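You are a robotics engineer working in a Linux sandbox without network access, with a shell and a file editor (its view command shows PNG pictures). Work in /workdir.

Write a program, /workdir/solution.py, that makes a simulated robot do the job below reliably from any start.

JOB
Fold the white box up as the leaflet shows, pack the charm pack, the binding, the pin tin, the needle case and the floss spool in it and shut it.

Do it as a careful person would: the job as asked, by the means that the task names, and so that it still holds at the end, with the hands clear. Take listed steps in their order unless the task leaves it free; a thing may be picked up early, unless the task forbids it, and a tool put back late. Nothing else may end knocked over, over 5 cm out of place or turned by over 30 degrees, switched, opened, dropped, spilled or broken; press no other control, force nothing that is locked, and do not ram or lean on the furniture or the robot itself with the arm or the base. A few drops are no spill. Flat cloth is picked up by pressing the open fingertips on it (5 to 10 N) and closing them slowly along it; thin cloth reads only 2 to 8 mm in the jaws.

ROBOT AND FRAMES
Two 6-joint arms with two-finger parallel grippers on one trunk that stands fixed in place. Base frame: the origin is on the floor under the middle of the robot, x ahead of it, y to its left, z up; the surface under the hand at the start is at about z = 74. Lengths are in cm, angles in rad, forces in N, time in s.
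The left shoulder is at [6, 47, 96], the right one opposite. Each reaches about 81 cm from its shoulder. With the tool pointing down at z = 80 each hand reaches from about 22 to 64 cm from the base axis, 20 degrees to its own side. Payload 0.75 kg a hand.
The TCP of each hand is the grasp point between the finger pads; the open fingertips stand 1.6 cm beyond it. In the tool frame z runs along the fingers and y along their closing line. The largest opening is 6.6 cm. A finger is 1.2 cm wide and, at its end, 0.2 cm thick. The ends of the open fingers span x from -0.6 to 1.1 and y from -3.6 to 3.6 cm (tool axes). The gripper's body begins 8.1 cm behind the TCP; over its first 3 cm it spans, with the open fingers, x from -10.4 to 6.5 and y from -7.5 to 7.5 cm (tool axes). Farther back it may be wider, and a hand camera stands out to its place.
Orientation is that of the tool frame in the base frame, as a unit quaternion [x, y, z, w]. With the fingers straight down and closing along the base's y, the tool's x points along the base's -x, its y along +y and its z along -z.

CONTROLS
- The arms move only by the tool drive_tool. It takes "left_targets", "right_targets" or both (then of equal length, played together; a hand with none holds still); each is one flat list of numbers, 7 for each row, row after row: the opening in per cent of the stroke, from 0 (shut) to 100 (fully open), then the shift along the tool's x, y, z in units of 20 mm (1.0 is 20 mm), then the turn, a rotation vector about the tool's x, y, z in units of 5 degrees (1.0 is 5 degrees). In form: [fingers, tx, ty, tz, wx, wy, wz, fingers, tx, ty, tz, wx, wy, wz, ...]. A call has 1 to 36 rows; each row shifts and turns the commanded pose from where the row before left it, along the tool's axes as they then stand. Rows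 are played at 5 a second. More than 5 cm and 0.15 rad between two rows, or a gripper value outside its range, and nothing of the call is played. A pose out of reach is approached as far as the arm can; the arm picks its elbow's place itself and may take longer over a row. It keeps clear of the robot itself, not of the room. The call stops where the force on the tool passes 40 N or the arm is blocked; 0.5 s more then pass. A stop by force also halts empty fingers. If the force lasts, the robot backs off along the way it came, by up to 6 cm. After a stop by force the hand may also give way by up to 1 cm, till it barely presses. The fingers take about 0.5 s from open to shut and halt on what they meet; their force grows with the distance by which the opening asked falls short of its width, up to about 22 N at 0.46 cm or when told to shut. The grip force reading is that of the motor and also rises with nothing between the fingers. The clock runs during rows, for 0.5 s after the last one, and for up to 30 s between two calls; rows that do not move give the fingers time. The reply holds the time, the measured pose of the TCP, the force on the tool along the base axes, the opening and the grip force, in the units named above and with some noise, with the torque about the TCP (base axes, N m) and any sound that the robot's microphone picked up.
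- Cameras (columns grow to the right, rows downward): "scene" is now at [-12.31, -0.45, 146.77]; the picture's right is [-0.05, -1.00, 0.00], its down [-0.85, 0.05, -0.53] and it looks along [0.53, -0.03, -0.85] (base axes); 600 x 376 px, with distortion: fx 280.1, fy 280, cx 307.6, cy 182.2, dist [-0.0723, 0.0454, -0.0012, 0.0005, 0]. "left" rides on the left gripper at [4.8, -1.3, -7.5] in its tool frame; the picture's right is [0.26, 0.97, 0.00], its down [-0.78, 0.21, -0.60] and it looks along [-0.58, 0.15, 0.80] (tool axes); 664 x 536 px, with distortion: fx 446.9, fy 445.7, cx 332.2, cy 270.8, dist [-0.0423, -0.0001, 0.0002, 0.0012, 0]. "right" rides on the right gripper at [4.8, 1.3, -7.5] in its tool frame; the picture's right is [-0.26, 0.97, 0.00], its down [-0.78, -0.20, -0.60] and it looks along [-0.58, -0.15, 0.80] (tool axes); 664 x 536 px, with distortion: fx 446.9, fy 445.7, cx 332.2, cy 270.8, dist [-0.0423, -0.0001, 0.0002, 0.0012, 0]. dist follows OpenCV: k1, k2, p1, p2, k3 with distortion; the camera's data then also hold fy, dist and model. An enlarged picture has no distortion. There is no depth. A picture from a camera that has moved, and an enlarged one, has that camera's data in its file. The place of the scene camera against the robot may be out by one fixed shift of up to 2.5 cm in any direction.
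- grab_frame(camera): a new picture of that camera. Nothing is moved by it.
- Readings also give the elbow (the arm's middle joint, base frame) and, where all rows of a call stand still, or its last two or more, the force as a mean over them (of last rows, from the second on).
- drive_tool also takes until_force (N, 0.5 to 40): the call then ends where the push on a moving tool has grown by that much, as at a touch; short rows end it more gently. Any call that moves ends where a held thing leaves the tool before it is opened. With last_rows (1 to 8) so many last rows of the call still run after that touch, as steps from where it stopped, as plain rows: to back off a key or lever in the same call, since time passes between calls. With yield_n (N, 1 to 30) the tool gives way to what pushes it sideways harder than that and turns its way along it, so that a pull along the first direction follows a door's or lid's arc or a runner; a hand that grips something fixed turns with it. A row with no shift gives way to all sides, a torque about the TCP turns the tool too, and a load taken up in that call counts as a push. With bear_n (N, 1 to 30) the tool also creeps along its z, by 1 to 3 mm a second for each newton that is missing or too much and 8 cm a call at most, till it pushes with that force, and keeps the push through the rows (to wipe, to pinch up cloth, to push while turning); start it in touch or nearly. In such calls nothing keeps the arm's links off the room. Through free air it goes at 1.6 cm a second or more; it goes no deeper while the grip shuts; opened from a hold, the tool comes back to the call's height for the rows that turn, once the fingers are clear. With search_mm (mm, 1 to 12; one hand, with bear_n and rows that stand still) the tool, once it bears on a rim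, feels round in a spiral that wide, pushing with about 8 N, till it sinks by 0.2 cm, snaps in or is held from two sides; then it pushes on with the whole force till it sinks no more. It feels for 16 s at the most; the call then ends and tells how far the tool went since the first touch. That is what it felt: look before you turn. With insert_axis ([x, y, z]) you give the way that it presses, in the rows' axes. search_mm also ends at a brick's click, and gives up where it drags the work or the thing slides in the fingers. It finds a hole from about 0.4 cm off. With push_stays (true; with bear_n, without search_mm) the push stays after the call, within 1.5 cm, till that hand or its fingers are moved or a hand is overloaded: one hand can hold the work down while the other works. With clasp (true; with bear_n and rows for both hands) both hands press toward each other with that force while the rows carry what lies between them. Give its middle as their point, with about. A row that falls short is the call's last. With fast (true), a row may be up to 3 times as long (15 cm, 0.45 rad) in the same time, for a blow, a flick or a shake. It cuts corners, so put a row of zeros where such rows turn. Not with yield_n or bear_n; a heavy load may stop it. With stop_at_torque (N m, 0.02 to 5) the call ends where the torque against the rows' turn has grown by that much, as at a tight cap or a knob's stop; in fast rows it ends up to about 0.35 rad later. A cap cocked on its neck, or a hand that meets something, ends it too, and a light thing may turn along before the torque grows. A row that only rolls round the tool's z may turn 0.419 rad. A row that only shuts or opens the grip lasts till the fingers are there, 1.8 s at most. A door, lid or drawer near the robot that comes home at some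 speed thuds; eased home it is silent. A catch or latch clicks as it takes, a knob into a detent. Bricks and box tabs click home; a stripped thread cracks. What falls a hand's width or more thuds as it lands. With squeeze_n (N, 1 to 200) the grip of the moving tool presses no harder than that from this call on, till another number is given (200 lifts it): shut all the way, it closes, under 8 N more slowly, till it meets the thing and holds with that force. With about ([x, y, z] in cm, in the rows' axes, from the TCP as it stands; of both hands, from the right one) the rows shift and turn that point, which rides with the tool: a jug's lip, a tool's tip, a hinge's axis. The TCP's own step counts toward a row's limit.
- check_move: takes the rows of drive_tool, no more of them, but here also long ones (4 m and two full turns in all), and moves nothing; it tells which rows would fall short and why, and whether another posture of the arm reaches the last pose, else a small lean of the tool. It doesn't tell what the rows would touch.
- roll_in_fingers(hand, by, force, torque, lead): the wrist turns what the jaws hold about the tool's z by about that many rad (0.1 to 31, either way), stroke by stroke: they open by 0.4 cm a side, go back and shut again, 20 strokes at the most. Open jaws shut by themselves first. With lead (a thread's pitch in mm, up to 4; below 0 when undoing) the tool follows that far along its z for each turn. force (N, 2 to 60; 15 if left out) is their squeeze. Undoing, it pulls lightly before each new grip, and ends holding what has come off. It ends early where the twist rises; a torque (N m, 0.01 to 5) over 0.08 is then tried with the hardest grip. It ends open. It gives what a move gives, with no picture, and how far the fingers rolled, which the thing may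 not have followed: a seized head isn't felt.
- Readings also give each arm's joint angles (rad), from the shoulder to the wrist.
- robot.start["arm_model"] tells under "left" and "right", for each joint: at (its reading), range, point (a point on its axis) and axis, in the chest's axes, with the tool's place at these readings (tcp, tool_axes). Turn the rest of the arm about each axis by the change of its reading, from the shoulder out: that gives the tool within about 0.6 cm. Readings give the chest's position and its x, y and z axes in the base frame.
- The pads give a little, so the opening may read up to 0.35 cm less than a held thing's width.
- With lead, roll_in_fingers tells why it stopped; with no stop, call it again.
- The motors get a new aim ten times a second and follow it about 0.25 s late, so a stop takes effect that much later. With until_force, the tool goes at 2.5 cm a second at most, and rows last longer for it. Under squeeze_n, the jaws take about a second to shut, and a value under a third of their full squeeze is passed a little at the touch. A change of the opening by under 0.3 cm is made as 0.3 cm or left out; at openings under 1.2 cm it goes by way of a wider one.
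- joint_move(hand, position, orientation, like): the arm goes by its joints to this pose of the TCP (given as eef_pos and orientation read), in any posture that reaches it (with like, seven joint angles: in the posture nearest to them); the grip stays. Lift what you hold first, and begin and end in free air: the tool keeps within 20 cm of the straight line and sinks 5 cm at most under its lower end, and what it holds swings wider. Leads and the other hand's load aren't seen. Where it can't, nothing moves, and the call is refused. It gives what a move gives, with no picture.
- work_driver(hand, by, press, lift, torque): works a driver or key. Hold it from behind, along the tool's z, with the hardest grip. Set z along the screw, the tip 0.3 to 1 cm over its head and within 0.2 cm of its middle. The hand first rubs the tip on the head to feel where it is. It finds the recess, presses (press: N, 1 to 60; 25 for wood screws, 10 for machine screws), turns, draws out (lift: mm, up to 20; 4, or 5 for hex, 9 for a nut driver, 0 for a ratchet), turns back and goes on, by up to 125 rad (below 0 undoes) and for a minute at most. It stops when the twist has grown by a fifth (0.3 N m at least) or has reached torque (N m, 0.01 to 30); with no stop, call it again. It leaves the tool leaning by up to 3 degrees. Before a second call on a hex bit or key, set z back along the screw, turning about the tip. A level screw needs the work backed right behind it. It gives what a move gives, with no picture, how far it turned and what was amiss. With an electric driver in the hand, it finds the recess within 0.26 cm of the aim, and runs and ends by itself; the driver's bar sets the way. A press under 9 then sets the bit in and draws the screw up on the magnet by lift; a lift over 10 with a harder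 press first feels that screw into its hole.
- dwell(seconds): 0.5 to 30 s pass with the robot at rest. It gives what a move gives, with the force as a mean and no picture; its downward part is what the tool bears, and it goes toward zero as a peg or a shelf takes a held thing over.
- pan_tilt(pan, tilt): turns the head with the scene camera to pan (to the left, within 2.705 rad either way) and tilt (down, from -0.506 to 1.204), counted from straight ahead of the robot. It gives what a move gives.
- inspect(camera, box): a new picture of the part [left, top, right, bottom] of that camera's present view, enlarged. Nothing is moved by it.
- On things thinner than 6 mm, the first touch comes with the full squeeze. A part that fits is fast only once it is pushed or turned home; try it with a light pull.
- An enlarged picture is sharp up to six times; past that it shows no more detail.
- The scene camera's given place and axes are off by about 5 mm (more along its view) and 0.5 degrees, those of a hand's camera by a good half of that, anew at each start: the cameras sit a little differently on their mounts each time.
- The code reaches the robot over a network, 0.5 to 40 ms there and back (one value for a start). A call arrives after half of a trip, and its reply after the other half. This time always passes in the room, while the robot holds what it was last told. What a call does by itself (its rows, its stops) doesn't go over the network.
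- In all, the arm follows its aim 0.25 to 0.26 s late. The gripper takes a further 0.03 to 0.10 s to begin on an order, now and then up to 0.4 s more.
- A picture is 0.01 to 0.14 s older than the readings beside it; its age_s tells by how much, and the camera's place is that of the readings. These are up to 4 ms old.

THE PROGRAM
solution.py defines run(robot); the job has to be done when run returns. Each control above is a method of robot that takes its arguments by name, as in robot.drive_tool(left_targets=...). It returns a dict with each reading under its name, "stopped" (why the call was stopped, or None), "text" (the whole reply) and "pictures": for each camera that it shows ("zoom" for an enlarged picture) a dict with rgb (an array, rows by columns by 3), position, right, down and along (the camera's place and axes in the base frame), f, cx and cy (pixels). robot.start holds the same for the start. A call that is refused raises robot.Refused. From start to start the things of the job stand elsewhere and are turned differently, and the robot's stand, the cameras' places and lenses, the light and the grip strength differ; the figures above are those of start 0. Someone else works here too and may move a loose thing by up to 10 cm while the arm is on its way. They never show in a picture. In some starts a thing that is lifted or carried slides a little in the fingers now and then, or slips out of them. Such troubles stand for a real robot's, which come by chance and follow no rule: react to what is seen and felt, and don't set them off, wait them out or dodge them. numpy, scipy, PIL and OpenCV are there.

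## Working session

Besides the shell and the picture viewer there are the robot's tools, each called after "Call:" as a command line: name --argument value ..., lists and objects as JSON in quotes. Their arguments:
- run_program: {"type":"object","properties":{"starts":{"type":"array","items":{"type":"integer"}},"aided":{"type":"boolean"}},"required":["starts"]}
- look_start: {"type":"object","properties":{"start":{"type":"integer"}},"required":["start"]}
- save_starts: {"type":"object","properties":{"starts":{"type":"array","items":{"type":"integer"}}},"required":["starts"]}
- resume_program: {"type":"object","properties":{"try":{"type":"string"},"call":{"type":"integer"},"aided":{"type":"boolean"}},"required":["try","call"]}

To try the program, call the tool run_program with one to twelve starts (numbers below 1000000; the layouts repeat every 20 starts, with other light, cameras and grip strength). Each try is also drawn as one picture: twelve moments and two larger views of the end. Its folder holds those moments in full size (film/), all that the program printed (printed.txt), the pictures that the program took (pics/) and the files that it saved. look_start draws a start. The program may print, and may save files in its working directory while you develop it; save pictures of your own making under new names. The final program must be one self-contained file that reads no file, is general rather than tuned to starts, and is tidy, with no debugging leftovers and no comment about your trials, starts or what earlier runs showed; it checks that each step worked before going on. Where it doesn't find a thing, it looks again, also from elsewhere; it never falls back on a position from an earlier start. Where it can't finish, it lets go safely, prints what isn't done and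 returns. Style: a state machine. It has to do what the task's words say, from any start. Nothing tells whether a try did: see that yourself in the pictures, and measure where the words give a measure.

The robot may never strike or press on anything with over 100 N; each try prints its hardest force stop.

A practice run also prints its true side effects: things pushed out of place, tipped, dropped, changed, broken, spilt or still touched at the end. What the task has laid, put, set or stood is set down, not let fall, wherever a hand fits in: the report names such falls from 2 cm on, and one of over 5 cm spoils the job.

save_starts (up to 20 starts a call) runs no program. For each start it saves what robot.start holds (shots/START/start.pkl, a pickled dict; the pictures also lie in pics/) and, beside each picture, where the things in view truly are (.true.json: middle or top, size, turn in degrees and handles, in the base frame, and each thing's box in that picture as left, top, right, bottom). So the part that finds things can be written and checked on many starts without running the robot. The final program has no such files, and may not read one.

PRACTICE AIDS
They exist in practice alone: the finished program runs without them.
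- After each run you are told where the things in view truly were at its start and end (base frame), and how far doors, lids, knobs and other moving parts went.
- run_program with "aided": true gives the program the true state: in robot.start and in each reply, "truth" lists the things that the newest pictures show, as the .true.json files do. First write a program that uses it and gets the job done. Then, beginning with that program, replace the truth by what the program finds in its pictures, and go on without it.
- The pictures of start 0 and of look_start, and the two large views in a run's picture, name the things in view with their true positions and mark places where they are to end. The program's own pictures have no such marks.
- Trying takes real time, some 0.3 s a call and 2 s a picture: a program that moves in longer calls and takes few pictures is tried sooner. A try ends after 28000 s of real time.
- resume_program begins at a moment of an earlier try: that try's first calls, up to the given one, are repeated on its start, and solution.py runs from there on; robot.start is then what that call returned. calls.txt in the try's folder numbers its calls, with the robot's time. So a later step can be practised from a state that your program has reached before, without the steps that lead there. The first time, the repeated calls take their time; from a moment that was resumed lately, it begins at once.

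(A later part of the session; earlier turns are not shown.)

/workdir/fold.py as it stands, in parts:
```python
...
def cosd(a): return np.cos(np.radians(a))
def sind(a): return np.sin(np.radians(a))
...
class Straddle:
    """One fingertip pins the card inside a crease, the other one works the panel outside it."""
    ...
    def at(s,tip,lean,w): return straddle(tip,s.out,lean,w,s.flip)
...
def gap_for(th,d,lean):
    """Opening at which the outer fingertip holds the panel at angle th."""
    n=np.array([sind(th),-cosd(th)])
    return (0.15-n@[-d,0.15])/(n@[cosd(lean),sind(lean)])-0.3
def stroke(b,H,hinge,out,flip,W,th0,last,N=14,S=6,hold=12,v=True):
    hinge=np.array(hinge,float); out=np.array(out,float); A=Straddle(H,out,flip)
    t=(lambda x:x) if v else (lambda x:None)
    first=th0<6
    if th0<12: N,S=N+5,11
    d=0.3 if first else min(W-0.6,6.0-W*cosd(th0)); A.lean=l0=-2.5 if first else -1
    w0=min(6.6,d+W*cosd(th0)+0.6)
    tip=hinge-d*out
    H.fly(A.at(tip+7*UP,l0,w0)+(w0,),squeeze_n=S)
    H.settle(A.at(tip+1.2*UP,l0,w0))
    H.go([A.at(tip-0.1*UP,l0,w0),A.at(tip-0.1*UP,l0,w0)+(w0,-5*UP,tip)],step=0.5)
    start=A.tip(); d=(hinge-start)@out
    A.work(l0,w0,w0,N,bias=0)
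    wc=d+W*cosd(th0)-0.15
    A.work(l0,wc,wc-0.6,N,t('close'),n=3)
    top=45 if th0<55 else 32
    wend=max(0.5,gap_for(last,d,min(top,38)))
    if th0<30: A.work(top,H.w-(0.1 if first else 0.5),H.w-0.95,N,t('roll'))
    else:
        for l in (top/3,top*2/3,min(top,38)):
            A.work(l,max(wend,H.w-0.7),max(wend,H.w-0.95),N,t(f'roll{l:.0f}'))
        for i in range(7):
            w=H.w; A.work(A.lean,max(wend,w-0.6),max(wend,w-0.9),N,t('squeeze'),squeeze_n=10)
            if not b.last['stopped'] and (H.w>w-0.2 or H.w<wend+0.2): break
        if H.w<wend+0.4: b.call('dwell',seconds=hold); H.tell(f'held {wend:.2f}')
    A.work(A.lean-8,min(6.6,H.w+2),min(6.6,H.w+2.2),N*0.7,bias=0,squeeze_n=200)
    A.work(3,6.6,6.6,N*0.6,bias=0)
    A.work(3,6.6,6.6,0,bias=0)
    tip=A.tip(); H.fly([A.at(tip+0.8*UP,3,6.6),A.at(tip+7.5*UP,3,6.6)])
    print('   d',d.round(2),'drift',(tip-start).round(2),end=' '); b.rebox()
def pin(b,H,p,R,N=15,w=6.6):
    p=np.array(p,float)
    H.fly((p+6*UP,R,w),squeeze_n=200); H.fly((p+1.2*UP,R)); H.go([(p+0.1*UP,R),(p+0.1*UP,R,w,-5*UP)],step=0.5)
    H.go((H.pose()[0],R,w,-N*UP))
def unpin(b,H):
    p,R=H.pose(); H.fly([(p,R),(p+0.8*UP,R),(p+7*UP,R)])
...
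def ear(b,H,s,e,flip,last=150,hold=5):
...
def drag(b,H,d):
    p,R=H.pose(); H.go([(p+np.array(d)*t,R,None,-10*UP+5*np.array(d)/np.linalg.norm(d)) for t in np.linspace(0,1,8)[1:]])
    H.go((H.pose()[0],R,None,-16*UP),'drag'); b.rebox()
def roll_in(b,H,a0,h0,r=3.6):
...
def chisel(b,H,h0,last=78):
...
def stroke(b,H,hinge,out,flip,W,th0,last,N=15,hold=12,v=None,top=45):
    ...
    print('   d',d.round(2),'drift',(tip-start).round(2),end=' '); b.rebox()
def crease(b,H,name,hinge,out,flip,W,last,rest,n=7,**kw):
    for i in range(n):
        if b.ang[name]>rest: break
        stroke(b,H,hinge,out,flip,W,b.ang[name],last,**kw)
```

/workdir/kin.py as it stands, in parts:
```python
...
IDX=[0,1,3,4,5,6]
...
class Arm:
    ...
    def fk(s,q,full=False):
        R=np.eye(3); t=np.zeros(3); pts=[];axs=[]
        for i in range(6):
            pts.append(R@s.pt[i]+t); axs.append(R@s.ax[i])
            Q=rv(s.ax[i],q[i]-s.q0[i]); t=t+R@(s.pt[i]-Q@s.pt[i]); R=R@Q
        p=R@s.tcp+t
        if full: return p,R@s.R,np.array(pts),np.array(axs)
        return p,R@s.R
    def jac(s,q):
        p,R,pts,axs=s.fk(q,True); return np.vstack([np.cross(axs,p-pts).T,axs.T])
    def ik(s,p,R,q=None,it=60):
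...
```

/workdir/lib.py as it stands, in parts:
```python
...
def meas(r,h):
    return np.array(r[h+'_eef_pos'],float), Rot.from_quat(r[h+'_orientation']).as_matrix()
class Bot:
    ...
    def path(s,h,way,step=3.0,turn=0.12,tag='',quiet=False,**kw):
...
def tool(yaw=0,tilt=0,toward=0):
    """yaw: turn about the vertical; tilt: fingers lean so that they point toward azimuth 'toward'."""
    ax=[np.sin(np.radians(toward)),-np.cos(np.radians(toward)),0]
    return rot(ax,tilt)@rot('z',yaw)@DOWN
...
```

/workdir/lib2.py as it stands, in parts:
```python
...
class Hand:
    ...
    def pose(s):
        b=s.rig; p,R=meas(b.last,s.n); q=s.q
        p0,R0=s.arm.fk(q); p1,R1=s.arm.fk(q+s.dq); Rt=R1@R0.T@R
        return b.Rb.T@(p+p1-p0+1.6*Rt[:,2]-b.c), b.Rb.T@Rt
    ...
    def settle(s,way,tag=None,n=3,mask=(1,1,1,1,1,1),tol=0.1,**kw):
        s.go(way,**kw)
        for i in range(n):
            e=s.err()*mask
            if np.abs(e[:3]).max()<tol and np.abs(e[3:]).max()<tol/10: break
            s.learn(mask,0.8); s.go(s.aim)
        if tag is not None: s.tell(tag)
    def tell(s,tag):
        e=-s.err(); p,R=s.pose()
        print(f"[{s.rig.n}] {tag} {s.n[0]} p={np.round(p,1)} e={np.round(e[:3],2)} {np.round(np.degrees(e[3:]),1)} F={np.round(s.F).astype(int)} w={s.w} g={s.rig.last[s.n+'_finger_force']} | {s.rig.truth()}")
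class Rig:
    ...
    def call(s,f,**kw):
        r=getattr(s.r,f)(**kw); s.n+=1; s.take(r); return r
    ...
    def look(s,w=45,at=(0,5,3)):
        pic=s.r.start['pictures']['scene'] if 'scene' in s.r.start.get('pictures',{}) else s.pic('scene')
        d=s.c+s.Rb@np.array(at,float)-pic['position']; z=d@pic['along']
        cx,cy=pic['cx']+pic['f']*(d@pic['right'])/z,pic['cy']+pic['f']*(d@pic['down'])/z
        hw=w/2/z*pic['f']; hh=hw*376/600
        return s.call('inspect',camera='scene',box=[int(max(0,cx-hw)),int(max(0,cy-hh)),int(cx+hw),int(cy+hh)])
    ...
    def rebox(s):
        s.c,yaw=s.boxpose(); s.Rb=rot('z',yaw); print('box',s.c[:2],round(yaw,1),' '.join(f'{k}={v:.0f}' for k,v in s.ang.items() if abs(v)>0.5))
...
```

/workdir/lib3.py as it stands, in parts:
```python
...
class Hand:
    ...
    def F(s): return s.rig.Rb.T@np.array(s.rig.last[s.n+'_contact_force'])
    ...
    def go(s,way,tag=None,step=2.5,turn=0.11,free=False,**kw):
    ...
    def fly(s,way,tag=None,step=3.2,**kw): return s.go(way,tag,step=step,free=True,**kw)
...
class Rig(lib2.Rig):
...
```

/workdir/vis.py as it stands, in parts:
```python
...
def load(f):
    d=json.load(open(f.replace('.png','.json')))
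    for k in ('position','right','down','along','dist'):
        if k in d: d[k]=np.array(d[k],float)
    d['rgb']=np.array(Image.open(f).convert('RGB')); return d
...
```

Call:
run_program --starts '[0,3]' --aided true

```text
start 0: the program ran to its end; ended at 111 s after 93 calls; force stops 0; side effects: none; picture: runs/035_start0/film.png
truly, at the start (base frame, cm): white box middle [43.1, 22.2, 74.1], turned -6.0 degrees; charm pack middle [52.4, -8.8, 75.7], turned -86.0 degrees; white box inside top [43.1, 22.4, 74.3], turned -6.0 degrees; binding middle [47.4, -16.4, 75.9], turned -90.0 degrees; pin tin middle [42.4, -8.4, 75.7], turned -90.0 degrees; needle case middle [33.4, -10.0, 75.6], turned -96.0 degrees; floss spool middle [37.9, -16.9, 76.0], turned -90.0 degrees; white box left side middle [31.6, 23.5, 74.1], turned to 0.0 degrees (shut 90.0, open 0.0); white box front wall middle [41.8, 10.2, 74.1], turned to -0.0 degrees (shut 90.0, open 0.0); white box wall top middle [41.5, 7.5, 74.1], turned to -0.0 degrees (shut 90.0, open 0.0); white box left front ear middle [30.3, 11.3, 74.1], turned to -0.0 degrees (shut 90.0, open 0.0); white box back wall middle [44.5, 34.2, 74.1], turned to -0.0 degrees (shut 90.0, open 0.0); white box right side middle [54.6, 20.9, 74.1], turned to 0.0 degrees (shut 90.0, open 0.0); white box inner wall middle [41.2, 4.8, 74.1], turned to 0.0 degrees (shut 90.0, open 0.0); white box left back ear middle [33.0, 35.4, 74.1], turned to 0.0 degrees (shut 90.0, open 0.0); white box right front ear middle [53.2, 8.8, 74.1], turned to -0.0 degrees (shut 90.0, open 0.0)
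truly, at the end (base frame, cm): white box middle [43.1, 22.2, 74.1], turned -6.0 degrees; charm pack middle [52.4, -8.8, 75.7], turned -86.0 degrees; white box inside top [43.1, 22.4, 74.3], turned -6.0 degrees; binding middle [47.4, -16.4, 75.9], turned -90.0 degrees; pin tin middle [42.4, -8.4, 75.7], turned -90.0 degrees; needle case middle [33.4, -10.0, 75.6], turned -96.0 degrees; floss spool middle [37.9, -16.9, 76.0], turned -90.0 degrees; white box left lid wing middle [35.3, 47.2, 74.1], turned to 0.0 degrees (shut 90.0, open 0.0); white box lid middle [45.7, 45.7, 74.1], turned to 0.0 degrees (shut 90.0, open 0.0); white box left back ear middle [33.0, 35.4, 74.1], turned to 0.0 degrees (shut 90.0, open 0.0); white box back wall middle [44.5, 34.2, 74.1], turned to -0.0 degrees (shut 90.0, open 0.0); white box lid flap middle [47.0, 56.7, 74.1], turned to 0.0 degrees (shut 90.0, open 0.0); white box right lid wing middle [56.3, 44.8, 74.1], turned to 0.0 degrees (shut 90.0, open 0.0); white box right back ear middle [55.9, 32.9, 74.1], turned to 0.0 degrees (shut 90.0, open 0.0); white box left side middle [31.6, 23.5, 74.1], turned to 0.0 degrees (shut 90.0, open 0.0); white box right side middle [54.6, 20.9, 74.1], turned to 0.0 degrees (shut 90.0, open 0.0)
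truly, parts that move: white box left side turns from 90 (shut) to 0 (open) degrees: 0 at the start, 0 to 0 on the way, 0 at the end; white box front wall turns from 90 (shut) to 0 (open) degrees: -0 at the start, -0 to -0 on the way, -0 at the end; white box wall top turns from 90 (shut) to 0 (open) degrees: -0 at the start, -0 to -0 on the way, -0 at the end; white box left front ear turns from 90 (shut) to 0 (open) degrees: -0 at the start, -0 to -0 on the way, -0 at the end; white box back wall turns from 90 (shut) to 0 (open) degrees: -0 at the start, -0 to -0 on the way, -0 at the end; white box right side turns from 90 (shut) to 0 (open) degrees: 0 at the start, 0 to 0 on the way, 0 at the end; white box inner wall turns from 90 (shut) to 0 (open) degrees: 0 at the start, 0 to 0 on the way, 0 at the end; white box left back ear turns from 90 (shut) to 0 (open) degrees: 0 at the start, 0 to 0 on the way, 0 at the end

start 3: the program ran to its end; ended at 113 s after 93 calls; force stops 0; side effects: none; picture: runs/035_start3/film.png
truly, at the start (base frame, cm): white box middle [41.9, 22.9, 74.1], turned 24.0 degrees; charm pack middle [52.8, -8.3, 75.7], turned -83.0 degrees; white box inside top [41.8, 23.0, 74.3], turned 24.0 degrees; binding middle [48.2, -16.0, 75.9], turned -87.0 degrees; pin tin middle [42.8, -8.3, 75.7], turned -87.0 degrees; needle case middle [33.9, -10.2, 75.6], turned -93.0 degrees; floss spool middle [38.7, -17.0, 76.0], turned -87.0 degrees; white box left side middle [31.3, 18.3, 74.1], turned to 0.0 degrees (shut 90.0, open 0.0); kit box parts board middle [44.0, -12.2, 74.4], turned -87.0 degrees; white box front wall middle [46.7, 11.8, 74.1], turned to -0.0 degrees (shut 90.0, open 0.0); white box left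 front ear middle [36.2, 7.1, 74.1], turned to -0.0 degrees (shut 90.0, open 0.0); white box left back ear middle [26.5, 29.3, 74.1], turned to 0.0 degrees (shut 90.0, open 0.0); white box back wall middle [37.1, 34.0, 74.1], turned to -0.0 degrees (shut 90.0, open 0.0); white box wall top middle [47.8, 9.3, 74.1], turned to -0.0 degrees (shut 90.0, open 0.0); white box right side middle [52.5, 27.5, 74.1], turned to 0.0 degrees (shut 90.0, open 0.0); white box inner wall middle [48.9, 6.8, 74.1], turned to 0.0 degrees (shut 90.0, open 0.0)
truly, at the end (base frame, cm): white box middle [41.9, 22.9, 74.1], turned 24.0 degrees; charm pack middle [52.8, -8.3, 75.7], turned -83.0 degrees; white box inside top [41.8, 23.0, 74.3], turned 24.0 degrees; binding middle [48.2, -16.0, 75.9], turned -87.0 degrees; pin tin middle [42.8, -8.3, 75.7], turned -87.0 degrees; needle case middle [33.9, -10.2, 75.6], turned -93.0 degrees; floss spool middle [38.7, -17.0, 76.0], turned -87.0 degrees; white box left back ear middle [26.5, 29.3, 74.1], turned to 0.0 degrees (shut 90.0, open 0.0); white box back wall middle [37.1, 34.0, 74.1], turned to -0.0 degrees (shut 90.0, open 0.0); white box left lid wing middle [22.7, 40.6, 74.1], turned to 0.0 degrees (shut 90.0, open 0.0); white box lid middle [32.5, 44.6, 74.1], turned to 0.0 degrees (shut 90.0, open 0.0); white box left side middle [31.3, 18.3, 74.1], turned to 0.0 degrees (shut 90.0, open 0.0); kit box parts board middle [44.0, -12.2, 74.4], turned -87.0 degrees; white box right back ear middle [47.7, 38.5, 74.1], turned to 0.0 degrees (shut 90.0, open 0.0); white box right lid wing middle [42.1, 49.1, 74.1], turned to 0.0 degrees (shut 90.0, open 0.0); white box lid flap middle [28.1, 54.7, 74.1], turned to 0.0 degrees (shut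 90.0, open 0.0)
truly, parts that move: white box left side turns from 90 (shut) to 0 (open) degrees: 0 at the start, 0 to 0 on the way, 0 at the end; white box front wall turns from 90 (shut) to 0 (open) degrees: -0 at the start, -0 to -0 on the way, -0 at the end; white box left front ear turns from 90 (shut) to 0 (open) degrees: -0 at the start, -0 to -0 on the way, -0 at the end; white box left back ear turns from 90 (shut) to 0 (open) degrees: 0 at the start, 0 to 0 on the way, 0 at the end; white box back wall turns from 90 (shut) to 0 (open) degrees: -0 at the start, -0 to -0 on the way, -0 at the end; white box wall top turns from 90 (shut) to 0 (open) degrees: -0 at the start, -0 to -0 on the way, -0 at the end; white box right side turns from 90 (shut) to 0 (open) degrees: 0 at the start, 0 to 0 on the way, 0 at the end; white box inner wall turns from 90 (shut) to 0 (open) degrees: 0 at the start, 0 to 0 on the way, 0 at the end
```

```bash
cd /workdir; cat > t_fr.py <<'EOF'
from lib import *
np.set_printoptions(suppress=True,linewidth=200,precision=2)
KJ=np.array([43,265,227,10,37,10.4])
for st in (0,3):
    am,log=pickle.load(open(f'runs/035_start{st}/log.pkl','rb'))
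    for hh in ('left','right'):
        A=Arm(am[hh]); D=[];T=[];Q=[];S=[];qo=None
        for h,cmd,r in log:
            if h!=hh: continue
            q=np.array(r[h+'_joint angles'])[IDX]; p,R=meas(r,h); p0,R0=A.fk(q)
            qc,e=A.ik(cmd[0]+p0-p,cmd[1]@R.T@R0,q)
            J=A.jac(q); J[:3]/=100
            tau=-J.T@np.r_[r[h+'_contact_force'],r[h+'_moment']]
            D.append(qc-q);T.append(tau);Q.append(q);S.append(q-qo if qo is not None else q*0); qo=q
        D,T,Q,S=map(np.array,(D,T,Q,S))
        print(st,hh,'fk err',np.round(p0-p,2))
        for j in range(6):
            X=np.c_[T[:,j],np.ones(len(T))]; c=np.linalg.lstsq(X,D[:,j],rcond=None)[0]; res=D[:,j]-X@c
            m=np.abs(S[:,j])>0.01; f=T[m,j]*np.sign(S[m,j]); up=T[m&(S[:,j]>0),j]; dn=T[m&(S[:,j]<0),j]
            print(f'  j{j} K={1/c[0]:.1f} off={np.degrees(c[1]):.2f} res={np.degrees(res.std()):.3f}deg  up {up.mean():.3f}+-{up.std():.3f} dn {dn.mean():.3f}+-{dn.std():.3f}  play={np.degrees(f.mean()/KJ[j]):.2f}')
        if st==0 and hh=='left':
            for i in range(len(D)): print(np.degrees(S[i]).round(0),np.degrees(D[i]),np.degrees(T[i]/KJ))
EOF
python3 t_fr.py
```

```text
0 left fk err [ 0.02 -0.01 -0.03]
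  j0 K=51.9 off=-2.35 res=1.836deg  up 0.204+-0.278 dn -0.241+-0.404  play=0.30
  j1 K=46.6 off=0.74 res=1.499deg  up -0.002+-0.786 dn -0.729+-0.789  play=0.10
  j2 K=892.9 off=1.55 res=1.405deg  up 1.822+-0.766 dn -1.988+-0.805  play=0.48
  j3 K=-11.1 off=2.82 res=22.891deg  up -0.062+-0.173 dn 0.005+-0.161  play=-0.19
  j4 K=-5596.9 off=-2.51 res=2.543deg  up -0.649+-0.961 dn 1.017+-0.727  play=-1.31
  j5 K=7.5 off=-5.30 res=22.943deg  up 0.085+-0.050 dn -0.082+-0.036  play=0.46
[ 0.  0.  0. -0.  0.  0.] [ 0.25  0.19  0.52  0.21 -0.22  0.33] [0.25 0.14 0.36 1.73 0.91 0.94]
[ 6.  0. -7. -4.  7. 11.] [ 0.35  0.62 -0.26  0.04 -0.15  0.14] [ 0.57 -0.1  -0.64  0.68 -2.05  0.29]
[ 0. -0.  7.  1. -9. -0.] [-0.23 -0.58  0.58  0.56 -0.19 -0.8 ] [ 0.32 -0.05  0.6   0.57  2.29 -0.41]
[ -8.   1.  -6.   6.   9. -12.] [-0.3   0.56 -0.35  0.25  0.26 -0.8 ] [-0.35 -0.09 -0.6  -0.55 -1.92 -0.48]
[  9.  -1.   1. -10.  -4. -31.] [ 0.12 -0.57  0.42  0.13 -0.25 -0.86] [-0.25 -0.1   0.44 -0.89  1.97 -0.68]
[ 0.  1. -2.  1.  4. -3.] [ 0.26  0.49 -0.22  0.37 -0.11 -0.47] [ 0.26 -0.12 -0.63 -0.51 -1.96 -0.45]
[ -1.  -2.  10.  -6. -13.   6.] [-0.31 -0.52  0.44  0.   -0.12  0.04] [-0.42 -0.04  0.56  0.4   2.09  0.34]
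[ 4. -1. -5.  1.  9.  5.] [ 0.17 -0.63 -0.27  0.56  0.23 -0.03] [ 0.23 -0.33 -0.16  1.31  0.45  1.1 ]
[ -3.  -8.  20. -20. -40. 135.] [ 0.34 -0.27  0.55 -0.54 -0.26  0.72] [ 1.06 -0.08  0.41  0.88  0.74  0.28]
[ -3.   0.   2. -21.  -2.  18.] [ -3.1    1.96   2.8  -55.63  -0.6   53.35] [-0.3   0.04  0.11  0.37  0.22  0.33]
[ -4.  -5.  -1.  74.   6. -74.] [ -3.4    0.53   2.08   8.41  -3.75 -11.28] [-1.06 -0.35 -0.41 -0.52 -0.98 -0.32]
[  5.   4.  -7. -23.   3.  21.] [-2.38  1.15  2.25 -2.54 -4.04  0.42] [ 1.01 -0.05 -0.56  1.12 -1.51  0.52]
[-11.  36. -59.   4.  53. -82.] [-2.11 -0.53  2.7  -2.05 -3.32 -0.86] [-0.64 -0.25 -0.75 -1.94 -2.87 -0.87]
[ 1.  3. -8. -3.  6. -1.] [-1.73 -0.97  3.55 -1.58 -3.8  -0.43] [-0.04 -0.23 -0.87 -0.77 -3.67 -0.28]
[-3. -1.  6.  1. -6.  2.] [-1.95 -2.37  3.97 -1.84 -3.98  0.45] [ 0.24 -0.12  0.74  1.12  3.98  0.61]
[ 1. -1. -1.  6.  4. -3.] [-1.79 -2.44  3.35 -1.38 -3.61 -1.1 ] [ 0.08 -0.45 -0.22  0.73  0.52 -0.53]
[-1. -2.  6. -2. -9. 38.] [-2.37 -2.21  3.56 -1.51 -3.64 -0.37] [-0.8   0.08  0.91 -1.95  3.92  0.51]
[ 2.  0.  1. -0. -6.  3.] [-2.06 -1.59  3.47 -1.56 -3.63 -0.44] [ 0.13  0.08  0.52 -0.14  2.04  0.41]
[-4. -1. -1.  1.  4. -2.] [-2.21 -2.28  2.79 -1.1  -3.2  -1.13] [ 0.03 -0.45 -0.3   0.37 -0.03 -0.38]
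[ 2.  2. -2.  2. -0. -4.] [-2.08 -0.79  2.97 -1.34 -3.64 -1.39] [-0.33 -0.09 -0.74  0.01 -3.1  -0.43]
[ -6.  -6.  18.  23. -25. -59.] [-2.73 -1.32  2.4   1.37 -2.59 -4.08] [-0.51 -0.11  0.56 -2.17  2.08 -0.39]
[ 1. -5.  3.  2. -1. -2.] [-2.16 -1.34  2.74  1.28 -2.97 -4.24] [ 0.68 -0.18  0.55 -1.11  2.24 -0.25]
[-0.  0. -3. -3.  9.  6.] [-2.58 -0.49  2.15  0.28 -2.86 -2.7 ] [-1.11 -0.04 -0.43  0.44 -1.64  0.4 ]
[  1.   0.   5.  -2. -12.  -1.] [-2.14 -0.65  2.53  0.93 -2.89 -3.56] [ 0.92  0.05  0.43 -0.62  1.35 -0.3 ]
[-25. -24.  28. -24.  20.  -7.] [-3.48  0.05  1.36 -1.89 -3.2  -1.95] [-0.1  -0.01  0.55 -1.76  2.28 -0.91]
[ 2.  1. -2. -1.  4.  3.] [-2.85  0.85  0.73 -2.13 -3.14 -0.61] [ 0.22 -0.06 -0.55  1.14 -1.81  0.75]
[ -6.   4.   4.   5. -14. -10.] [-3.77  1.43  0.91 -0.79 -3.48 -2.43] [-0.34  0.22  0.22 -1.09  0.14 -0.4 ]
[ 2. -1. -5.  0.  9.  0.] [-2.91 -0.08  0.55 -1.49 -3.11 -1.36] [ 0.2  -0.31 -0.33  1.   -0.09  0.34]
[  1. -12.  21.  14. -39.   9.] [ -4.1    1.29   1.37  13.53  -3.86 -16.68] [ 0.18 -0.1   0.42  0.94  1.23  1.03]
[  0.   5.   3.  22. -11. -24.] [  -4.99    2.84    0.88   95.92    1.5  -100.36] [ 0.82  0.15  0.25 -0.31  0.69 -0.29]
[ -4.  -2.   3.  37.   7. -37.] [ -5.81   2.51   0.68  22.99   1.83 -28.05] [-0.15  0.09  0.52 -1.08  0.2  -0.26]
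[  0.  -3.   0. -14.  -1.  11.] [ -5.13   2.28   0.79  30.66   0.68 -35.11] [ 0.3  -0.01  0.36  0.12  0.56  0.51]
[  1.  -1.  -4. -55.  -0. 128.] [ -4.54   1.51   0.47  26.02  -3.82 -30.04] [ 0.35 -0.35 -0.33  0.65 -0.73  0.38]
[  4.   1.   3. -16.  -6.  17.] [ -1.76   4.63   3.18  12.43 -10.19 -15.39] [0.12 0.23 0.29 0.21 0.54 0.18]
[ -4.   2.   1. -30.  -6.  32.] [ -3.27   4.96   2.58  24.58  -9.28 -28.51] [-1.17  0.17  0.19  0.44  0.7   0.35]
[ 0.  0.  0. -1.  0.  1.] [ -8.11   3.2   -1.99 -60.74  -5.    50.87] [-0.83  0.13  0.15  0.01  0.53 -0.04]
0 right fk err [ 0.   -0.05 -0.01]
  j0 K=705.8 off=0.00 res=0.215deg  up 0.135+-0.430 dn -0.048+-0.298  play=0.12
  j1 K=163.2 off=-0.18 res=0.545deg  up -0.142+-0.760 dn -0.501+-0.774  play=0.05
  j2 K=347.5 off=0.04 res=0.248deg  up 1.887+-1.051 dn -2.252+-0.800  play=0.51
  j3 K=-83.9 off=-0.55 res=0.559deg  up -0.007+-0.165 dn 0.060+-0.136  play=-0.21
  j4 K=-1557.8 off=-0.06 res=0.258deg  up -0.981+-0.814 dn 0.894+-1.149  play=-1.45
  j5 K=30.1 off=0.30 res=0.466deg  up 0.049+-0.032 dn -0.058+-0.027  play=0.29
3 left fk err [-0.01 -0.02 -0.  ]
  j0 K=66.1 off=-2.58 res=1.984deg  up 0.358+-0.470 dn -0.329+-0.516  play=0.46
  j1 K=52.0 off=0.41 res=1.783deg  up -0.176+-0.887 dn -0.725+-1.006  play=0.08
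  j2 K=502.1 off=2.02 res=1.572deg  up 2.200+-0.888 dn -2.324+-0.854  play=0.57
  j3 K=-2.5 off=5.19 res=21.819deg  up -0.060+-0.129 dn 0.054+-0.114  play=-0.33
  j4 K=-449.1 off=-2.66 res=2.958deg  up -0.787+-1.012 dn 1.053+-0.874  play=-1.44
  j5 K=4.2 off=-7.36 res=22.703deg  up 0.057+-0.037 dn -0.059+-0.059  play=0.32
3 right fk err [-0.01  0.05  0.07]
  j0 K=249.1 off=0.02 res=0.250deg  up 0.236+-0.526 dn -0.225+-0.447  play=0.31
  j1 K=232.8 off=-0.23 res=0.537deg  up -0.216+-1.016 dn -0.367+-0.903  play=0.03
  j2 K=341.0 off=0.17 res=0.238deg  up 2.225+-0.845 dn -2.590+-0.814  play=0.60
  j3 K=-113.4 off=-0.35 res=0.536deg  up -0.039+-0.190 dn 0.127+-0.182  play=-0.50
  j4 K=-744.0 off=-0.10 res=0.227deg  up -0.958+-0.917 dn 1.064+-1.118  play=-1.56
  j5 K=30.7 off=0.22 res=0.472deg  up 0.091+-0.056 dn -0.084+-0.045  play=0.49
```

```bash
cd /workdir; cat > t_fr2.py <<'EOF'
from lib import *
np.set_printoptions(suppress=True,linewidth=200,precision=2)
KJ=np.array([43,265,227,10,37,10.4])
for st in (0,3):
    am,log=pickle.load(open(f'runs/035_start{st}/log.pkl','rb'))
    hh='right'; A=Arm(am[hh]); D=[];W=[];Js=[];S=[];qo=None
    for h,cmd,r in log:
        if h!=hh: continue
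        q=np.array(r[h+'_joint angles'])[IDX]; p,R=meas(r,h); p0,R0=A.fk(q)
        qc,e=A.ik(cmd[0]+p0-p,cmd[1]@R.T@R0,q)
        J=A.jac(q); J[:3]/=100
        D.append(qc-q);W.append(np.r_[r[h+'_contact_force'],r[h+'_moment']]);Js.append(J);S.append(q-qo if qo is not None else q*0); qo=q
    D,W,S=map(np.array,(D,W,S))
    for i in range(len(D)):
        J=Js[i]; t=KJ*D[i]
        if i<14: print(np.degrees(S[i]).round(0),np.degrees(D[i]),W[i],-np.linalg.solve(J.T,t))
    for j in range(6):
        m=np.abs(S[:,j])>0.01; up=np.degrees(D[m&(S[:,j]>0),j]); dn=np.degrees(D[m&(S[:,j]<0),j]); print(j,up.mean().round(2),up.std().round(2),dn.mean().round(2),dn.std().round(2))
EOF
python3 t_fr2.py
```

```text
[0. 0. 0. 0. 0. 0.] [ 0.2   0.27 -0.07 -0.34 -0.57  0.36] [-4.5  -7.1   1.1  -0.07  0.1   0.05] [-2.16 -3.71  2.63  0.51 -0.14  0.06]
[-1. -4.  2. -3. -0. -0.] [-0.1  -1.31  0.79 -0.37 -0.16  0.31] [ 6.3   8.   -2.8   0.08  0.04  0.03] [21.25 27.58 -4.77 -5.53  4.33 -0.27]
[ 1.  1.  2.  1. -4. -2.] [ 0.2   0.35  0.45  0.04 -0.03 -0.41] [-0.3  -0.3   2.5  -0.02 -0.04 -0.04] [ 2.77  3.4   4.35 -0.74  0.56 -0.1 ]
[ -4.   4. -12.   6.  10.  -3.] [-0.1   0.23 -0.05 -0.27 -0.24 -0.17] [-7.1  -7.8   0.1   0.03 -0.15 -0.08] [-3.01 -3.13  1.52  0.52 -0.48 -0.08]
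[ 1.  0. -0. -5.  0. 68.] [ 0.32 -0.87 -0.05 -0.46 -0.12  0.57] [ 1.7   1.3  -3.   -0.01  0.11  0.06] [ 8.51  8.96 -5.3  -1.78  1.85  0.08]
[ 0. -2.  8.  3. -8. -2.] [ 0.19 -0.99  0.39 -0.01 -0.18 -0.42] [ 7.7   8.7  -2.7  -0.1   0.03 -0.03] [14.56 17.   -5.09 -3.45  2.97  0.1 ]
[ 3. -0. -0. -5.  2.  9.] [ 0.3  -0.98 -0.31 -0.66  0.28  0.58] [ 0.9  -0.2  -5.3   0.12 -0.02  0.05] [ 4.66  4.93 -8.62 -0.78  0.91  0.05]
[-1. -3.  9.  3. -7. -9.] [-0.31 -0.92  0.39 -0.05 -0.17 -0.31] [ 6.2   8.3  -2.3  -0.17  0.05 -0.08] [11.79 15.8  -5.62 -3.22  2.39 -0.04]
[ 13.  -1.   3. -41.   2.  44.] [ 0.18  0.34  0.35 -0.56  0.08  0.24] [-0.5  -3.2   2.3   0.1   0.07  0.06] [ 1.36  1.85  4.11 -0.12  0.81 -0.2 ]
[-1.  6. -6. -1.  3.  1.] [-0.25  0.44 -0.48 -0.16  0.27  0.24] [-4.1  -7.7   3.2   0.1   0.04  0.11] [ -6.99 -13.64   2.39   2.46  -0.82   1.89]
[ 3.  0. -0.  3.  1.  1.] [-0.07  0.41 -0.48  0.38  0.3  -0.23] [-3.5  -6.9   1.5   0.01 -0.05  0.15] [ -6.15 -13.99   1.86   2.59  -0.94   1.76]
[ 1. -0.  3. -7. -4.  3.] [ 0.18 -0.9   0.63 -0.23 -0.22  0.2 ] [ 3.4   7.8  -3.1  -0.08  0.08 -0.06] [ 9.27 21.83 -6.57 -3.83  0.77 -2.92]
[ -34.    1.  -13.   46.    7. -131.] [-0.06  0.43 -0.76 -0.84  0.42  0.18] [-8.3  -5.6   0.7  -0.04 -0.05 -0.06] [-19.75 -13.14  -1.01   2.92  -4.08  -0.04]
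[ 5. -3.  9. -3. -8.  4.] [ 0.09 -0.98  0.29 -0.51 -0.02  0.38] [ 8.2   5.9  -4.3   0.02  0.1   0.03] [15.   11.42 -6.73 -2.17  3.03 -0.03]
0 0.15 0.12 -0.22 0.1
1 0.34 0.07 -0.86 0.45
2 0.42 0.16 -0.43 0.2
3 -0.29 0.41 -0.77 0.62
4 0.14 0.2 -0.17 0.21
5 0.47 0.43 0.06 0.53
[ 0.  0.  0. -0.  0.  0.] [ 0.02  0.41 -0.49  0.13 -0.26 -0.04] [-5.9  -9.    1.1  -0.04  0.13  0.08] [ -9.31 -12.69   1.61   2.38  -1.78   0.  ]
[-1. -4.  1. -3.  0. -0.] [-0.09 -1.06  0.82 -0.42 -0.19  0.12] [ 5.9   9.8  -2.8   0.13 -0.01 -0.14] [19.43 25.33 -2.71 -5.09  3.99 -0.29]
[ 1.  1.  2.  1. -4. -2.] [ 0.24  0.3   0.82  0.01 -0.51 -0.46] [ 1.7   1.7   3.6  -0.09 -0.01 -0.08] [ 8.24 10.59  6.27 -2.42  1.86 -0.18]
[ -4.   4. -11.   6.  10.  -3.] [-0.23  0.26 -0.29 -0.    0.2  -0.15] [-8.4  -7.4   0.4   0.01 -0.11 -0.1 ] [-7.59 -8.01 -0.23  1.69 -1.61 -0.18]
[ 1. -0. -1. -5.  1. 68.] [ 0.32 -0.83 -0.05 -0.11 -0.01  0.76] [ 0.6  -1.2  -3.2   0.08  0.03  0.09] [ 8.09  8.35 -5.17 -1.64  1.68  0.11]
[-0. -2.  8.  3. -8. -2.] [ 0.38 -1.16  0.82  0.24 -0.42 -0.2 ] [ 8.2   9.5  -2.   -0.1   0.02 -0.09] [22.63 25.76 -4.04 -5.35  4.65  0.21]
[ 3. -0.  0. -5.  2.  9.] [ 0.55 -0.93 -0.15 -0.29  0.08  0.93] [-0.4  -1.9  -4.6   0.12  0.    0.08] [ 6.97  7.01 -7.17 -1.33  1.42  0.07]
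[-1. -4.  8.  3. -7. -8.] [-0.32 -0.83  0.88  0.21 -0.61 -0.46] [ 5.7   9.5  -3.   -0.13  0.01 -0.07] [17.37 22.92 -2.19 -4.93  3.63 -0.09]
[ 13.  -1.   4. -41.   2.  44.] [ 0.2   0.55  0.22 -0.41  0.28  0.4 ] [ 0.4  -0.4   2.2   0.1   0.1   0.11] [-0.69 -2.98  5.28  0.81  0.59  0.48]
[-1.  6. -6. -1.  3.  1.] [-0.24  0.05  0.23 -0.1  -0.16  0.54] [-4.3  -7.9   1.5   0.06  0.03  0.16] [ 1.55  3.94  1.38 -0.7   0.49 -0.48]
[ 2.  0. -0.  3.  0.  1.] [ 0.04  0.09 -0.04  0.33  0.02  0.01] [-4.3  -9.5   2.2  -0.08 -0.09  0.18] [-0.69 -1.79  0.57  0.32 -0.12  0.23]
[ 1. -0.  3. -7. -4.  3.] [ 0.1  -0.98  0.38  0.29  0.01 -0.29] [ 4.1  10.   -3.8  -0.11  0.09 -0.03] [ 7.53 17.77 -8.36 -3.06  0.11 -2.36]
[ -33.    1.  -14.   46.    7. -131.] [-0.29  0.25 -0.27 -0.49  0.18 -0.2 ] [-10.8   -6.3    0.    -0.03  -0.08  -0.1 ] [-8.66 -5.21  0.24  1.17 -1.78 -0.05]
[ 4. -3. 10. -2. -8.  4.] [ 0.11 -0.98  0.38 -0.51 -0.11  0.41] [ 9.1   5.8  -2.9  -0.08  0.06  0.04] [16.63 12.6  -6.31 -2.45  3.41 -0.04]
0 0.23 0.16 -0.25 0.1
1 0.25 0.1 -0.76 0.49
2 0.57 0.22 -0.33 0.24
3 -0.12 0.3 -0.63 0.61
4 0.11 0.19 -0.28 0.2
5 0.53 0.5 -0.15 0.26
```

```bash
cd /workdir
python3 - <<'EOF'
s=open('fold.py').read()
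i=s.rindex('def stroke'); j=s.index('def crease')
new='''def stroke(b,H,hinge,out,flip,W,th0,last,N=15,hold=12,v=None,top=42,Nf=28):
    hinge=np.array(hinge,float); out=np.array(out,float); A=Straddle(H,out,flip); t=lambda x:x if v else None
    flat=th0<8; l0=-3 if flat else -1.5; A.lean=l0
    d=1.0 if flat else min(W if th0>55 else W-1.5,5.8-W*cosd(th0)); w0=min(6.6,d+W*cosd(th0)+0.7); tip=hinge-d*out
    def P(l,w,g,N,share=0,bias=0): return A.at(tip,l,w)+(g,-(N+A.trim*(N>0))*UP-bias*out,tip+share*w*out*cosd(l))
    def trim(N,gain=0.9): e=N+2-H.F[2]; A.trim=np.clip(A.trim+gain*e,-12,12); return abs(e)
    H.fly(A.at(tip+7.5*UP,l0,w0)+(w0,),squeeze_n=8 if th0<30 else 14)
    H.settle(A.at(tip+1.2*UP,l0,w0))
    tip=tip-0.3*UP; H.go([A.at(tip,l0,w0),P(l0,w0,w0,6)],step=0.5)
    start=tip=A.tip(); d=(hinge-tip)@out; wc=d+W*cosd(th0)-0.15
    for i in range(3):
        H.go(P(l0,w0,w0,N,0.15))
        if trim(N)<2.5: break
    H.go([P(l0,w,g,N,0.1) for w,g in ((w0-0.3,wc-0.5),(wc,wc-0.5),(wc,wc-0.5),(wc,wc-0.5))],t('close'))
    w=H.w
    if flat:
        H.go([P(l,w,w-0.3,N+3,0.5) for l in (-4.5,-5.5,-5.5)],t('seat')); w=H.w
        H.go([P(l,w,w-0.8,N+3,sh) for l,sh in ((-4,0.3),(-2.5,0.15),(-1,0))]+[P(l,w-0.1*l/45,w-0.9,N,0,1) for l in np.linspace(0,top,int(top/5.5)+2)[1:]],t('roll'),squeeze_n=10); A.lean=top
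    elif th0<30:
        H.go([P(l,w-0.5*l/45,w-0.95,N,0,1) for l in np.linspace(l0,top,int(top/5.5)+2)[1:]],t('roll')); A.lean=top
    else:
        top=min(top,42 if th0<55 else 38); th=min(last,138); wend=max(0.9,gap_for(th,d,top))
        for l in (top/3,top*2/3,top):
            w=H.w; w1=min(w,max(wend,w-0.8)); trim(N+3*l/top,0.5)
            H.go([P(A.lean+(l-A.lean)*x,w+(w1-w)*x,w1-0.2,N,0,1) for x in (1/3,2/3,1)],t(f'roll{l:.0f}')); A.lean=l
        for i in range(6):
            w=H.w; w1=max(wend,w-0.6)
            if w<wend+0.25: break
            H.go([P(top,w+(w1-w)*x,max(wend-0.2,w-0.9),N,0,1) for x in (0.5,1)],t('squeeze'))
            if H.w>w-0.2: break
        o=np.array([d-H.w*cosd(top),0.15+H.w*sind(top)]); r=np.hypot(*o); th=180-np.degrees(np.arctan2(o[1],o[0])-0.15/r)
        if v: print('   r',r.round(2),'th',th.round())
        if th>115 and d>W-1.5:
            way=[]; th=min(th,140)
            for x in np.linspace(th,last,int((last-th)/4)+2)[1:]:
                o=np.array([d+r*cosd(x)-0.15*sind(x),r*sind(x)-0.15*cosd(x)-0.15]); w=np.hypot(*o); A.lean=np.degrees(np.arctan2(o[1],o[0]))
                way.append(P(A.lean,w,w-0.15,N+(Nf-N)*(x-th)/(last-th),0.8*(x-th)/(last-th)))
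            H.go(way,t('flatten'),squeeze_n=200)
            b.call('dwell',seconds=hold); H.tell('held')
    w=H.w; l=A.lean; l1=max(l-6,min(l,20))
    H.go([P(l+(l1-l)*x,w+(6.6-w)*x,w+(6.6-w)*x,N*0.7) for x in np.linspace(0,1,int((6.6-w)/0.5)+2)[1:]],squeeze_n=200)
    H.go([P(3,6.6,6.6,N*0.6),P(3,6.6,6.6,0)])
    tip=A.tip(); H.fly([A.at(tip+0.8*UP,3,6.6),A.at(tip+7.5*UP,3,6.6)])
    print('   d',d.round(2),'trim',round(A.trim),'drift',(tip-start).round(2),end=' '); b.rebox()
'''
open('fold.py','w').write(s[:i]+new+s[j:])
EOF
cat > solution.py <<'EOF'
import sys; sys.path.insert(0,'/workdir')
from fold import *
def run(robot):
    b=Rig(robot,resume=155); L,R=b.L,b.R; b.look(); b.rebox()
    L.fly(((6,0,11),tool(90)))
    stroke(b,L,(9.15,2,0),U,1,4.8,b.ang['Rs'],165,v=1)
    if b.ang['Rs']<87: return
    print('MARK',b.n)
    Rp=tool(90,30,90)
    L.fly(((-9,-5,12),tool(-90))); R.fly(((0,-35,16),Rp))
    pin(b,R,(6,-13.6,0),Rp,14,0)
    ear(b,L,-1,-1,1,148)
    if b.ang['LF']<30: return
    L.fly(((4,4,14),tool(90)))
    unpin(b,R); pin(b,R,(-6,-13.6,0),Rp,14,0)
    ear(b,L,1,-1,-1,148)
    L.fly(((6,0,11),tool(90))); unpin(b,R); R.fly(((0,-30,14),tool(0,20,90)))
    pin(b,L,(0,6,0),tool(90,15,-90),16); b.look(); b.rebox()
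    print('MARK',b.n)
    chisel(b,R,b.ang['Iw']+b.ang['Wt']); b.look()
    if b.ang['Fw']<30: return
    drag(b,L,b.Rb.T@(np.array([34,12.5,74])-b.c)); b.look()
    print('MARK',b.n)
    roll_in(b,R,b.ang['Fw'],b.ang['Wt']+b.ang['Iw']); b.look(); b.rebox()
    print('MARK',b.n)
EOF
```

```text
(no output)
```

Call:
resume_program --try "034_start0" --call 155 --aided true

```text
start 0: the program ran to its end; ended at 321 s after 19 calls; force stops 1, the hardest at 40 N; side effects: none; picture: runs/036_start0/film.png
truly, at the start (base frame, cm): white box middle [43.1, 22.2, 74.1], turned -6.0 degrees; charm pack middle [52.4, -8.8, 75.7], turned -86.0 degrees; white box inside top [43.1, 22.4, 74.3], turned -6.0 degrees; binding middle [47.4, -16.4, 75.9], turned -90.0 degrees; pin tin middle [42.4, -8.4, 75.7], turned -90.0 degrees; needle case middle [33.4, -10.0, 75.6], turned -96.0 degrees; floss spool middle [37.9, -16.9, 76.0], turned -90.0 degrees; white box left side middle [31.6, 23.5, 74.1], turned to 0.0 degrees (shut 90.0, open 0.0); white box front wall middle [41.8, 10.2, 74.1], turned to -0.0 degrees (shut 90.0, open 0.0); white box wall top middle [41.5, 7.5, 74.1], turned to -0.0 degrees (shut 90.0, open 0.0); white box left front ear middle [30.3, 11.3, 74.1], turned to -0.0 degrees (shut 90.0, open 0.0); white box back wall middle [44.5, 34.2, 74.1], turned to -0.0 degrees (shut 90.0, open 0.0); white box right side middle [54.6, 20.9, 74.1], turned to 0.0 degrees (shut 90.0, open 0.0); white box inner wall middle [41.2, 4.8, 74.1], turned to 0.0 degrees (shut 90.0, open 0.0); white box left back ear middle [33.0, 35.4, 74.1], turned to 0.0 degrees (shut 90.0, open 0.0); white box right front ear middle [53.2, 8.8, 74.1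], turned to -0.0 degrees (shut 90.0, open 0.0)
truly, at the end (base frame, cm): white box middle [36.5, 20.3, 74.1], turned -3.0 degrees; charm pack middle [52.4, -8.8, 75.7], turned -86.0 degrees; white box inside top [36.6, 20.5, 74.3], turned -3.0 degrees; binding middle [47.4, -16.4, 75.9], turned -90.0 degrees; pin tin middle [42.4, -8.4, 75.7], turned -90.0 degrees; needle case middle [33.4, -10.0, 75.6], turned -96.0 degrees; floss spool middle [37.9, -16.9, 76.0], turned -90.0 degrees; white box right side middle [45.9, 19.7, 76.6], turned to 84.9 degrees (shut 90.0, open 0.0); white box right back ear middle [46.9, 31.7, 76.5], turned to -7.1 degrees (shut 90.0, open 0.0); white box back wall middle [37.3, 32.3, 74.2], turned to 0.1 degrees (shut 90.0, open 0.0); white box right front ear middle [45.5, 7.5, 76.5], turned to -7.1 degrees (shut 90.0, open 0.0); white box left side middle [27.4, 20.8, 76.6], turned to 88.9 degrees (shut 90.0, open 0.0); white box front wall middle [35.8, 8.2, 74.2], turned to 0.1 degrees (shut 90.0, open 0.0); white box wall top middle [35.7, 5.5, 74.2], turned to 0.2 degrees (shut 90.0, open 0.0); white box left back ear middle [27.2, 32.7, 76.5], turned to -18.8 degrees (shut 90.0, open 0.0); white box inner wall middle [35.5, 2.8, 74.5], turned to 9.0 degrees (shut 90.0, open 0.0)
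truly, parts that move: white box left side turns from 90 (shut) to 0 (open) degrees: 0 at the start, 0 to 90 on the way, 88.9 at the end; white box front wall turns from 90 (shut) to 0 (open) degrees: -0 at the start, -0.2 to 0.3 on the way, 0.1 at the end; white box wall top turns from 90 (shut) to 0 (open) degrees: -0 at the start, -0.1 to 12.6 on the way, 0.2 at the end; white box left front ear turns from 90 (shut) to 0 (open) degrees: -0 at the start, -18.6 to -0 on the way, -18.4 at the end; white box back wall turns from 90 (shut) to 0 (open) degrees: -0 at the start, -0 to 0.2 on the way, 0.1 at the end; white box right side turns from 90 (shut) to 0 (open) degrees: 0 at the start, 0 to 141.1 on the way, 84.9 at the end; white box inner wall turns from 90 (shut) to 0 (open) degrees: 0 at the start, 0 to 31.1 on the way, 9 at the end; white box left back ear turns from 90 (shut) to 0 (open) degrees: 0 at the start, -18.9 to 0 on the way, -18.8 at the end
box [37.4 20. ] -3.7 Iw=9 LF=-18 Rs=84 Ls=89
[166] close l p=[ 7.   2.1 -0.2] e=[0.02 0.02 0.04] [ 0.4 -0.7 -0.2] F=[ 2 -1 16] w=4.95 g=6.4 | Rs=90 LB=-19
[167] roll13 l p=[6.3 2.2 0.4] e=[-0.09  0.13  0.07] [-0.7  0.3  1.3] F=[10 -2 14] w=4.26 g=4.7 | box[-0.3  0.1  0.1] yaw1 tilt0 Rs=122
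[168] roll25 l p=[5.9 2.3 0.7] e=[-0.01  0.22  0.06] [-1.5  0.4  3.2] F=[10 -4 15] w=3.17 g=0.0 | box[-0.7  0.3  0.1] yaw0 tilt0 RF=-1 Rs=131 RB=-1
[169] roll38 l p=[5.6 2.3 0.9] e=[0.08 0.26 0.07] [-3.8  1.7  4.5] F=[ 5  3 30] w=2.77 g=0.3 | box[-0.7  0.3  0.1] yaw0 tilt0 RF=-5 Rs=137 RB=-5
   r 3.18 th 147.0
   STOP stopped in row 7 (left hand): the force on the tool passed its limit at 40 N (the readings
[170] flatten l p=[5.8 2.3 1.1] e=[0.56 0.24 0.87] [-2.5 -6.9  4.4] F=[ 3 -1  2] w=2.41 g=1.4 | box[-0.7  0.3  0.1] yaw0 tilt0 RF=-7 Rs=136 RB=-7
[171] held l p=[5.8 2.3 1.2] e=[0.59 0.24 0.92] [-2.6 -7.2  4.3] F=[2 0 3] w=2.41 g=1.6 | box[-0.8  0.2  0.1] yaw0 tilt0 Rs=133
   d 4.77 trim 10 drift [-0.23  0.1   0.04] box [36.5 20.3] -3.4 Iw=9 RF=-7 LF=-18 Rs=85 Ls=89 RB=-7 LB=-19
```

```bash
cd /workdir; head -16 runs/036_start0/printed.txt | cut -c1-170
```

```text
box [37.4 20. ] -3.7 Iw=9 LF=-18 Rs=84 Ls=89
[166] close l p=[ 7.   2.1 -0.2] e=[0.02 0.02 0.04] [ 0.4 -0.7 -0.2] F=[ 2 -1 16] w=4.95 g=6.4 | Rs=90 LB=-19
[167] roll13 l p=[6.3 2.2 0.4] e=[-0.09  0.13  0.07] [-0.7  0.3  1.3] F=[10 -2 14] w=4.26 g=4.7 | box[-0.3  0.1  0.1] yaw1 tilt0 Rs=122
[168] roll25 l p=[5.9 2.3 0.7] e=[-0.01  0.22  0.06] [-1.5  0.4  3.2] F=[10 -4 15] w=3.17 g=0.0 | box[-0.7  0.3  0.1] yaw0 tilt0 RF=-1 Rs=131 RB=-1
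[169] roll38 l p=[5.6 2.3 0.9] e=[0.08 0.26 0.07] [-3.8  1.7  4.5] F=[ 5  3 30] w=2.77 g=0.3 | box[-0.7  0.3  0.1] yaw0 tilt0 RF=-5 Rs=137 RB=-5
   r 3.18 th 147.0
   STOP stopped in row 7 (left hand): the force on the tool passed its limit at 40 N (the readings
[170] flatten l p=[5.8 2.3 1.1] e=[0.56 0.24 0.87] [-2.5 -6.9  4.4] F=[ 3 -1  2] w=2.41 g=1.4 | box[-0.7  0.3  0.1] yaw0 tilt0 RF=-7 Rs=136 RB=-7
[171] held l p=[5.8 2.3 1.2] e=[0.59 0.24 0.92] [-2.6 -7.2  4.3] F=[2 0 3] w=2.41 g=1.6 | box[-0.8  0.2  0.1] yaw0 tilt0 Rs=133
   d 4.77 trim 10 drift [-0.23  0.1   0.04] box [36.5 20.3] -3.4 Iw=9 RF=-7 LF=-18 Rs=85 Ls=89 RB=-7 LB=-19
```

```bash
cd /workdir; python3 - <<'EOF'
s=open('fold.py').read()
i=s.rindex("        if th>115 and d>W-1.5:"); j=s.rindex("    w=H.w; l=A.lean; l1=")
new='''        if th>115 and d>W-1.5:
            w=max(H.w,2.4); p,R=H.pose(); O=p+flip*R[:,1]*H.w/2; th=min(th-6,138)
            arc=lambda x:O+r*((cosd(x)-cosd(th))*out+(sind(x)-sind(th))*UP)
            def Q(x,l,N,w=w):
                o=arc(x); return A.at(o-w*(out*cosd(l)+UP*sind(l)),l,w)+(w,-(N+A.trim*0.5*(N>0))*UP-0.15*N*out,o)
            H.go([Q(th+(last-th)*x*0.5,top+(12-top)*x,N+(Nf-N)*min(1,x*2)*0.7) for x in np.linspace(0,1,6)[1:]],t('pivot'),squeeze_n=200)
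            for i in range(3):
                H.go(Q(last,12,Nf),t('press'))
                if trim(Nf,1.2)<3: break
            b.call('dwell',seconds=hold); H.tell('held')
            H.go([Q(x,l,n) for x,l,n in ((last-10,12,12),(135,10,8),(120,6,4),(105,3,0),(90,0,0),(75,0,0))])
            p,R=H.pose(); H.fly([(p+0.5*out,R,w+1),(p+0.5*out+5*UP,R,w+1)]); b.rebox(); return
'''
open('fold.py','w').write(s[:i]+new+s[j:])
EOF
sed -i "s/b.ang\['Rs'\],165,v=1/b.ang['Rs'],152,v=1/" solution.py
```

```text
(no output)
```

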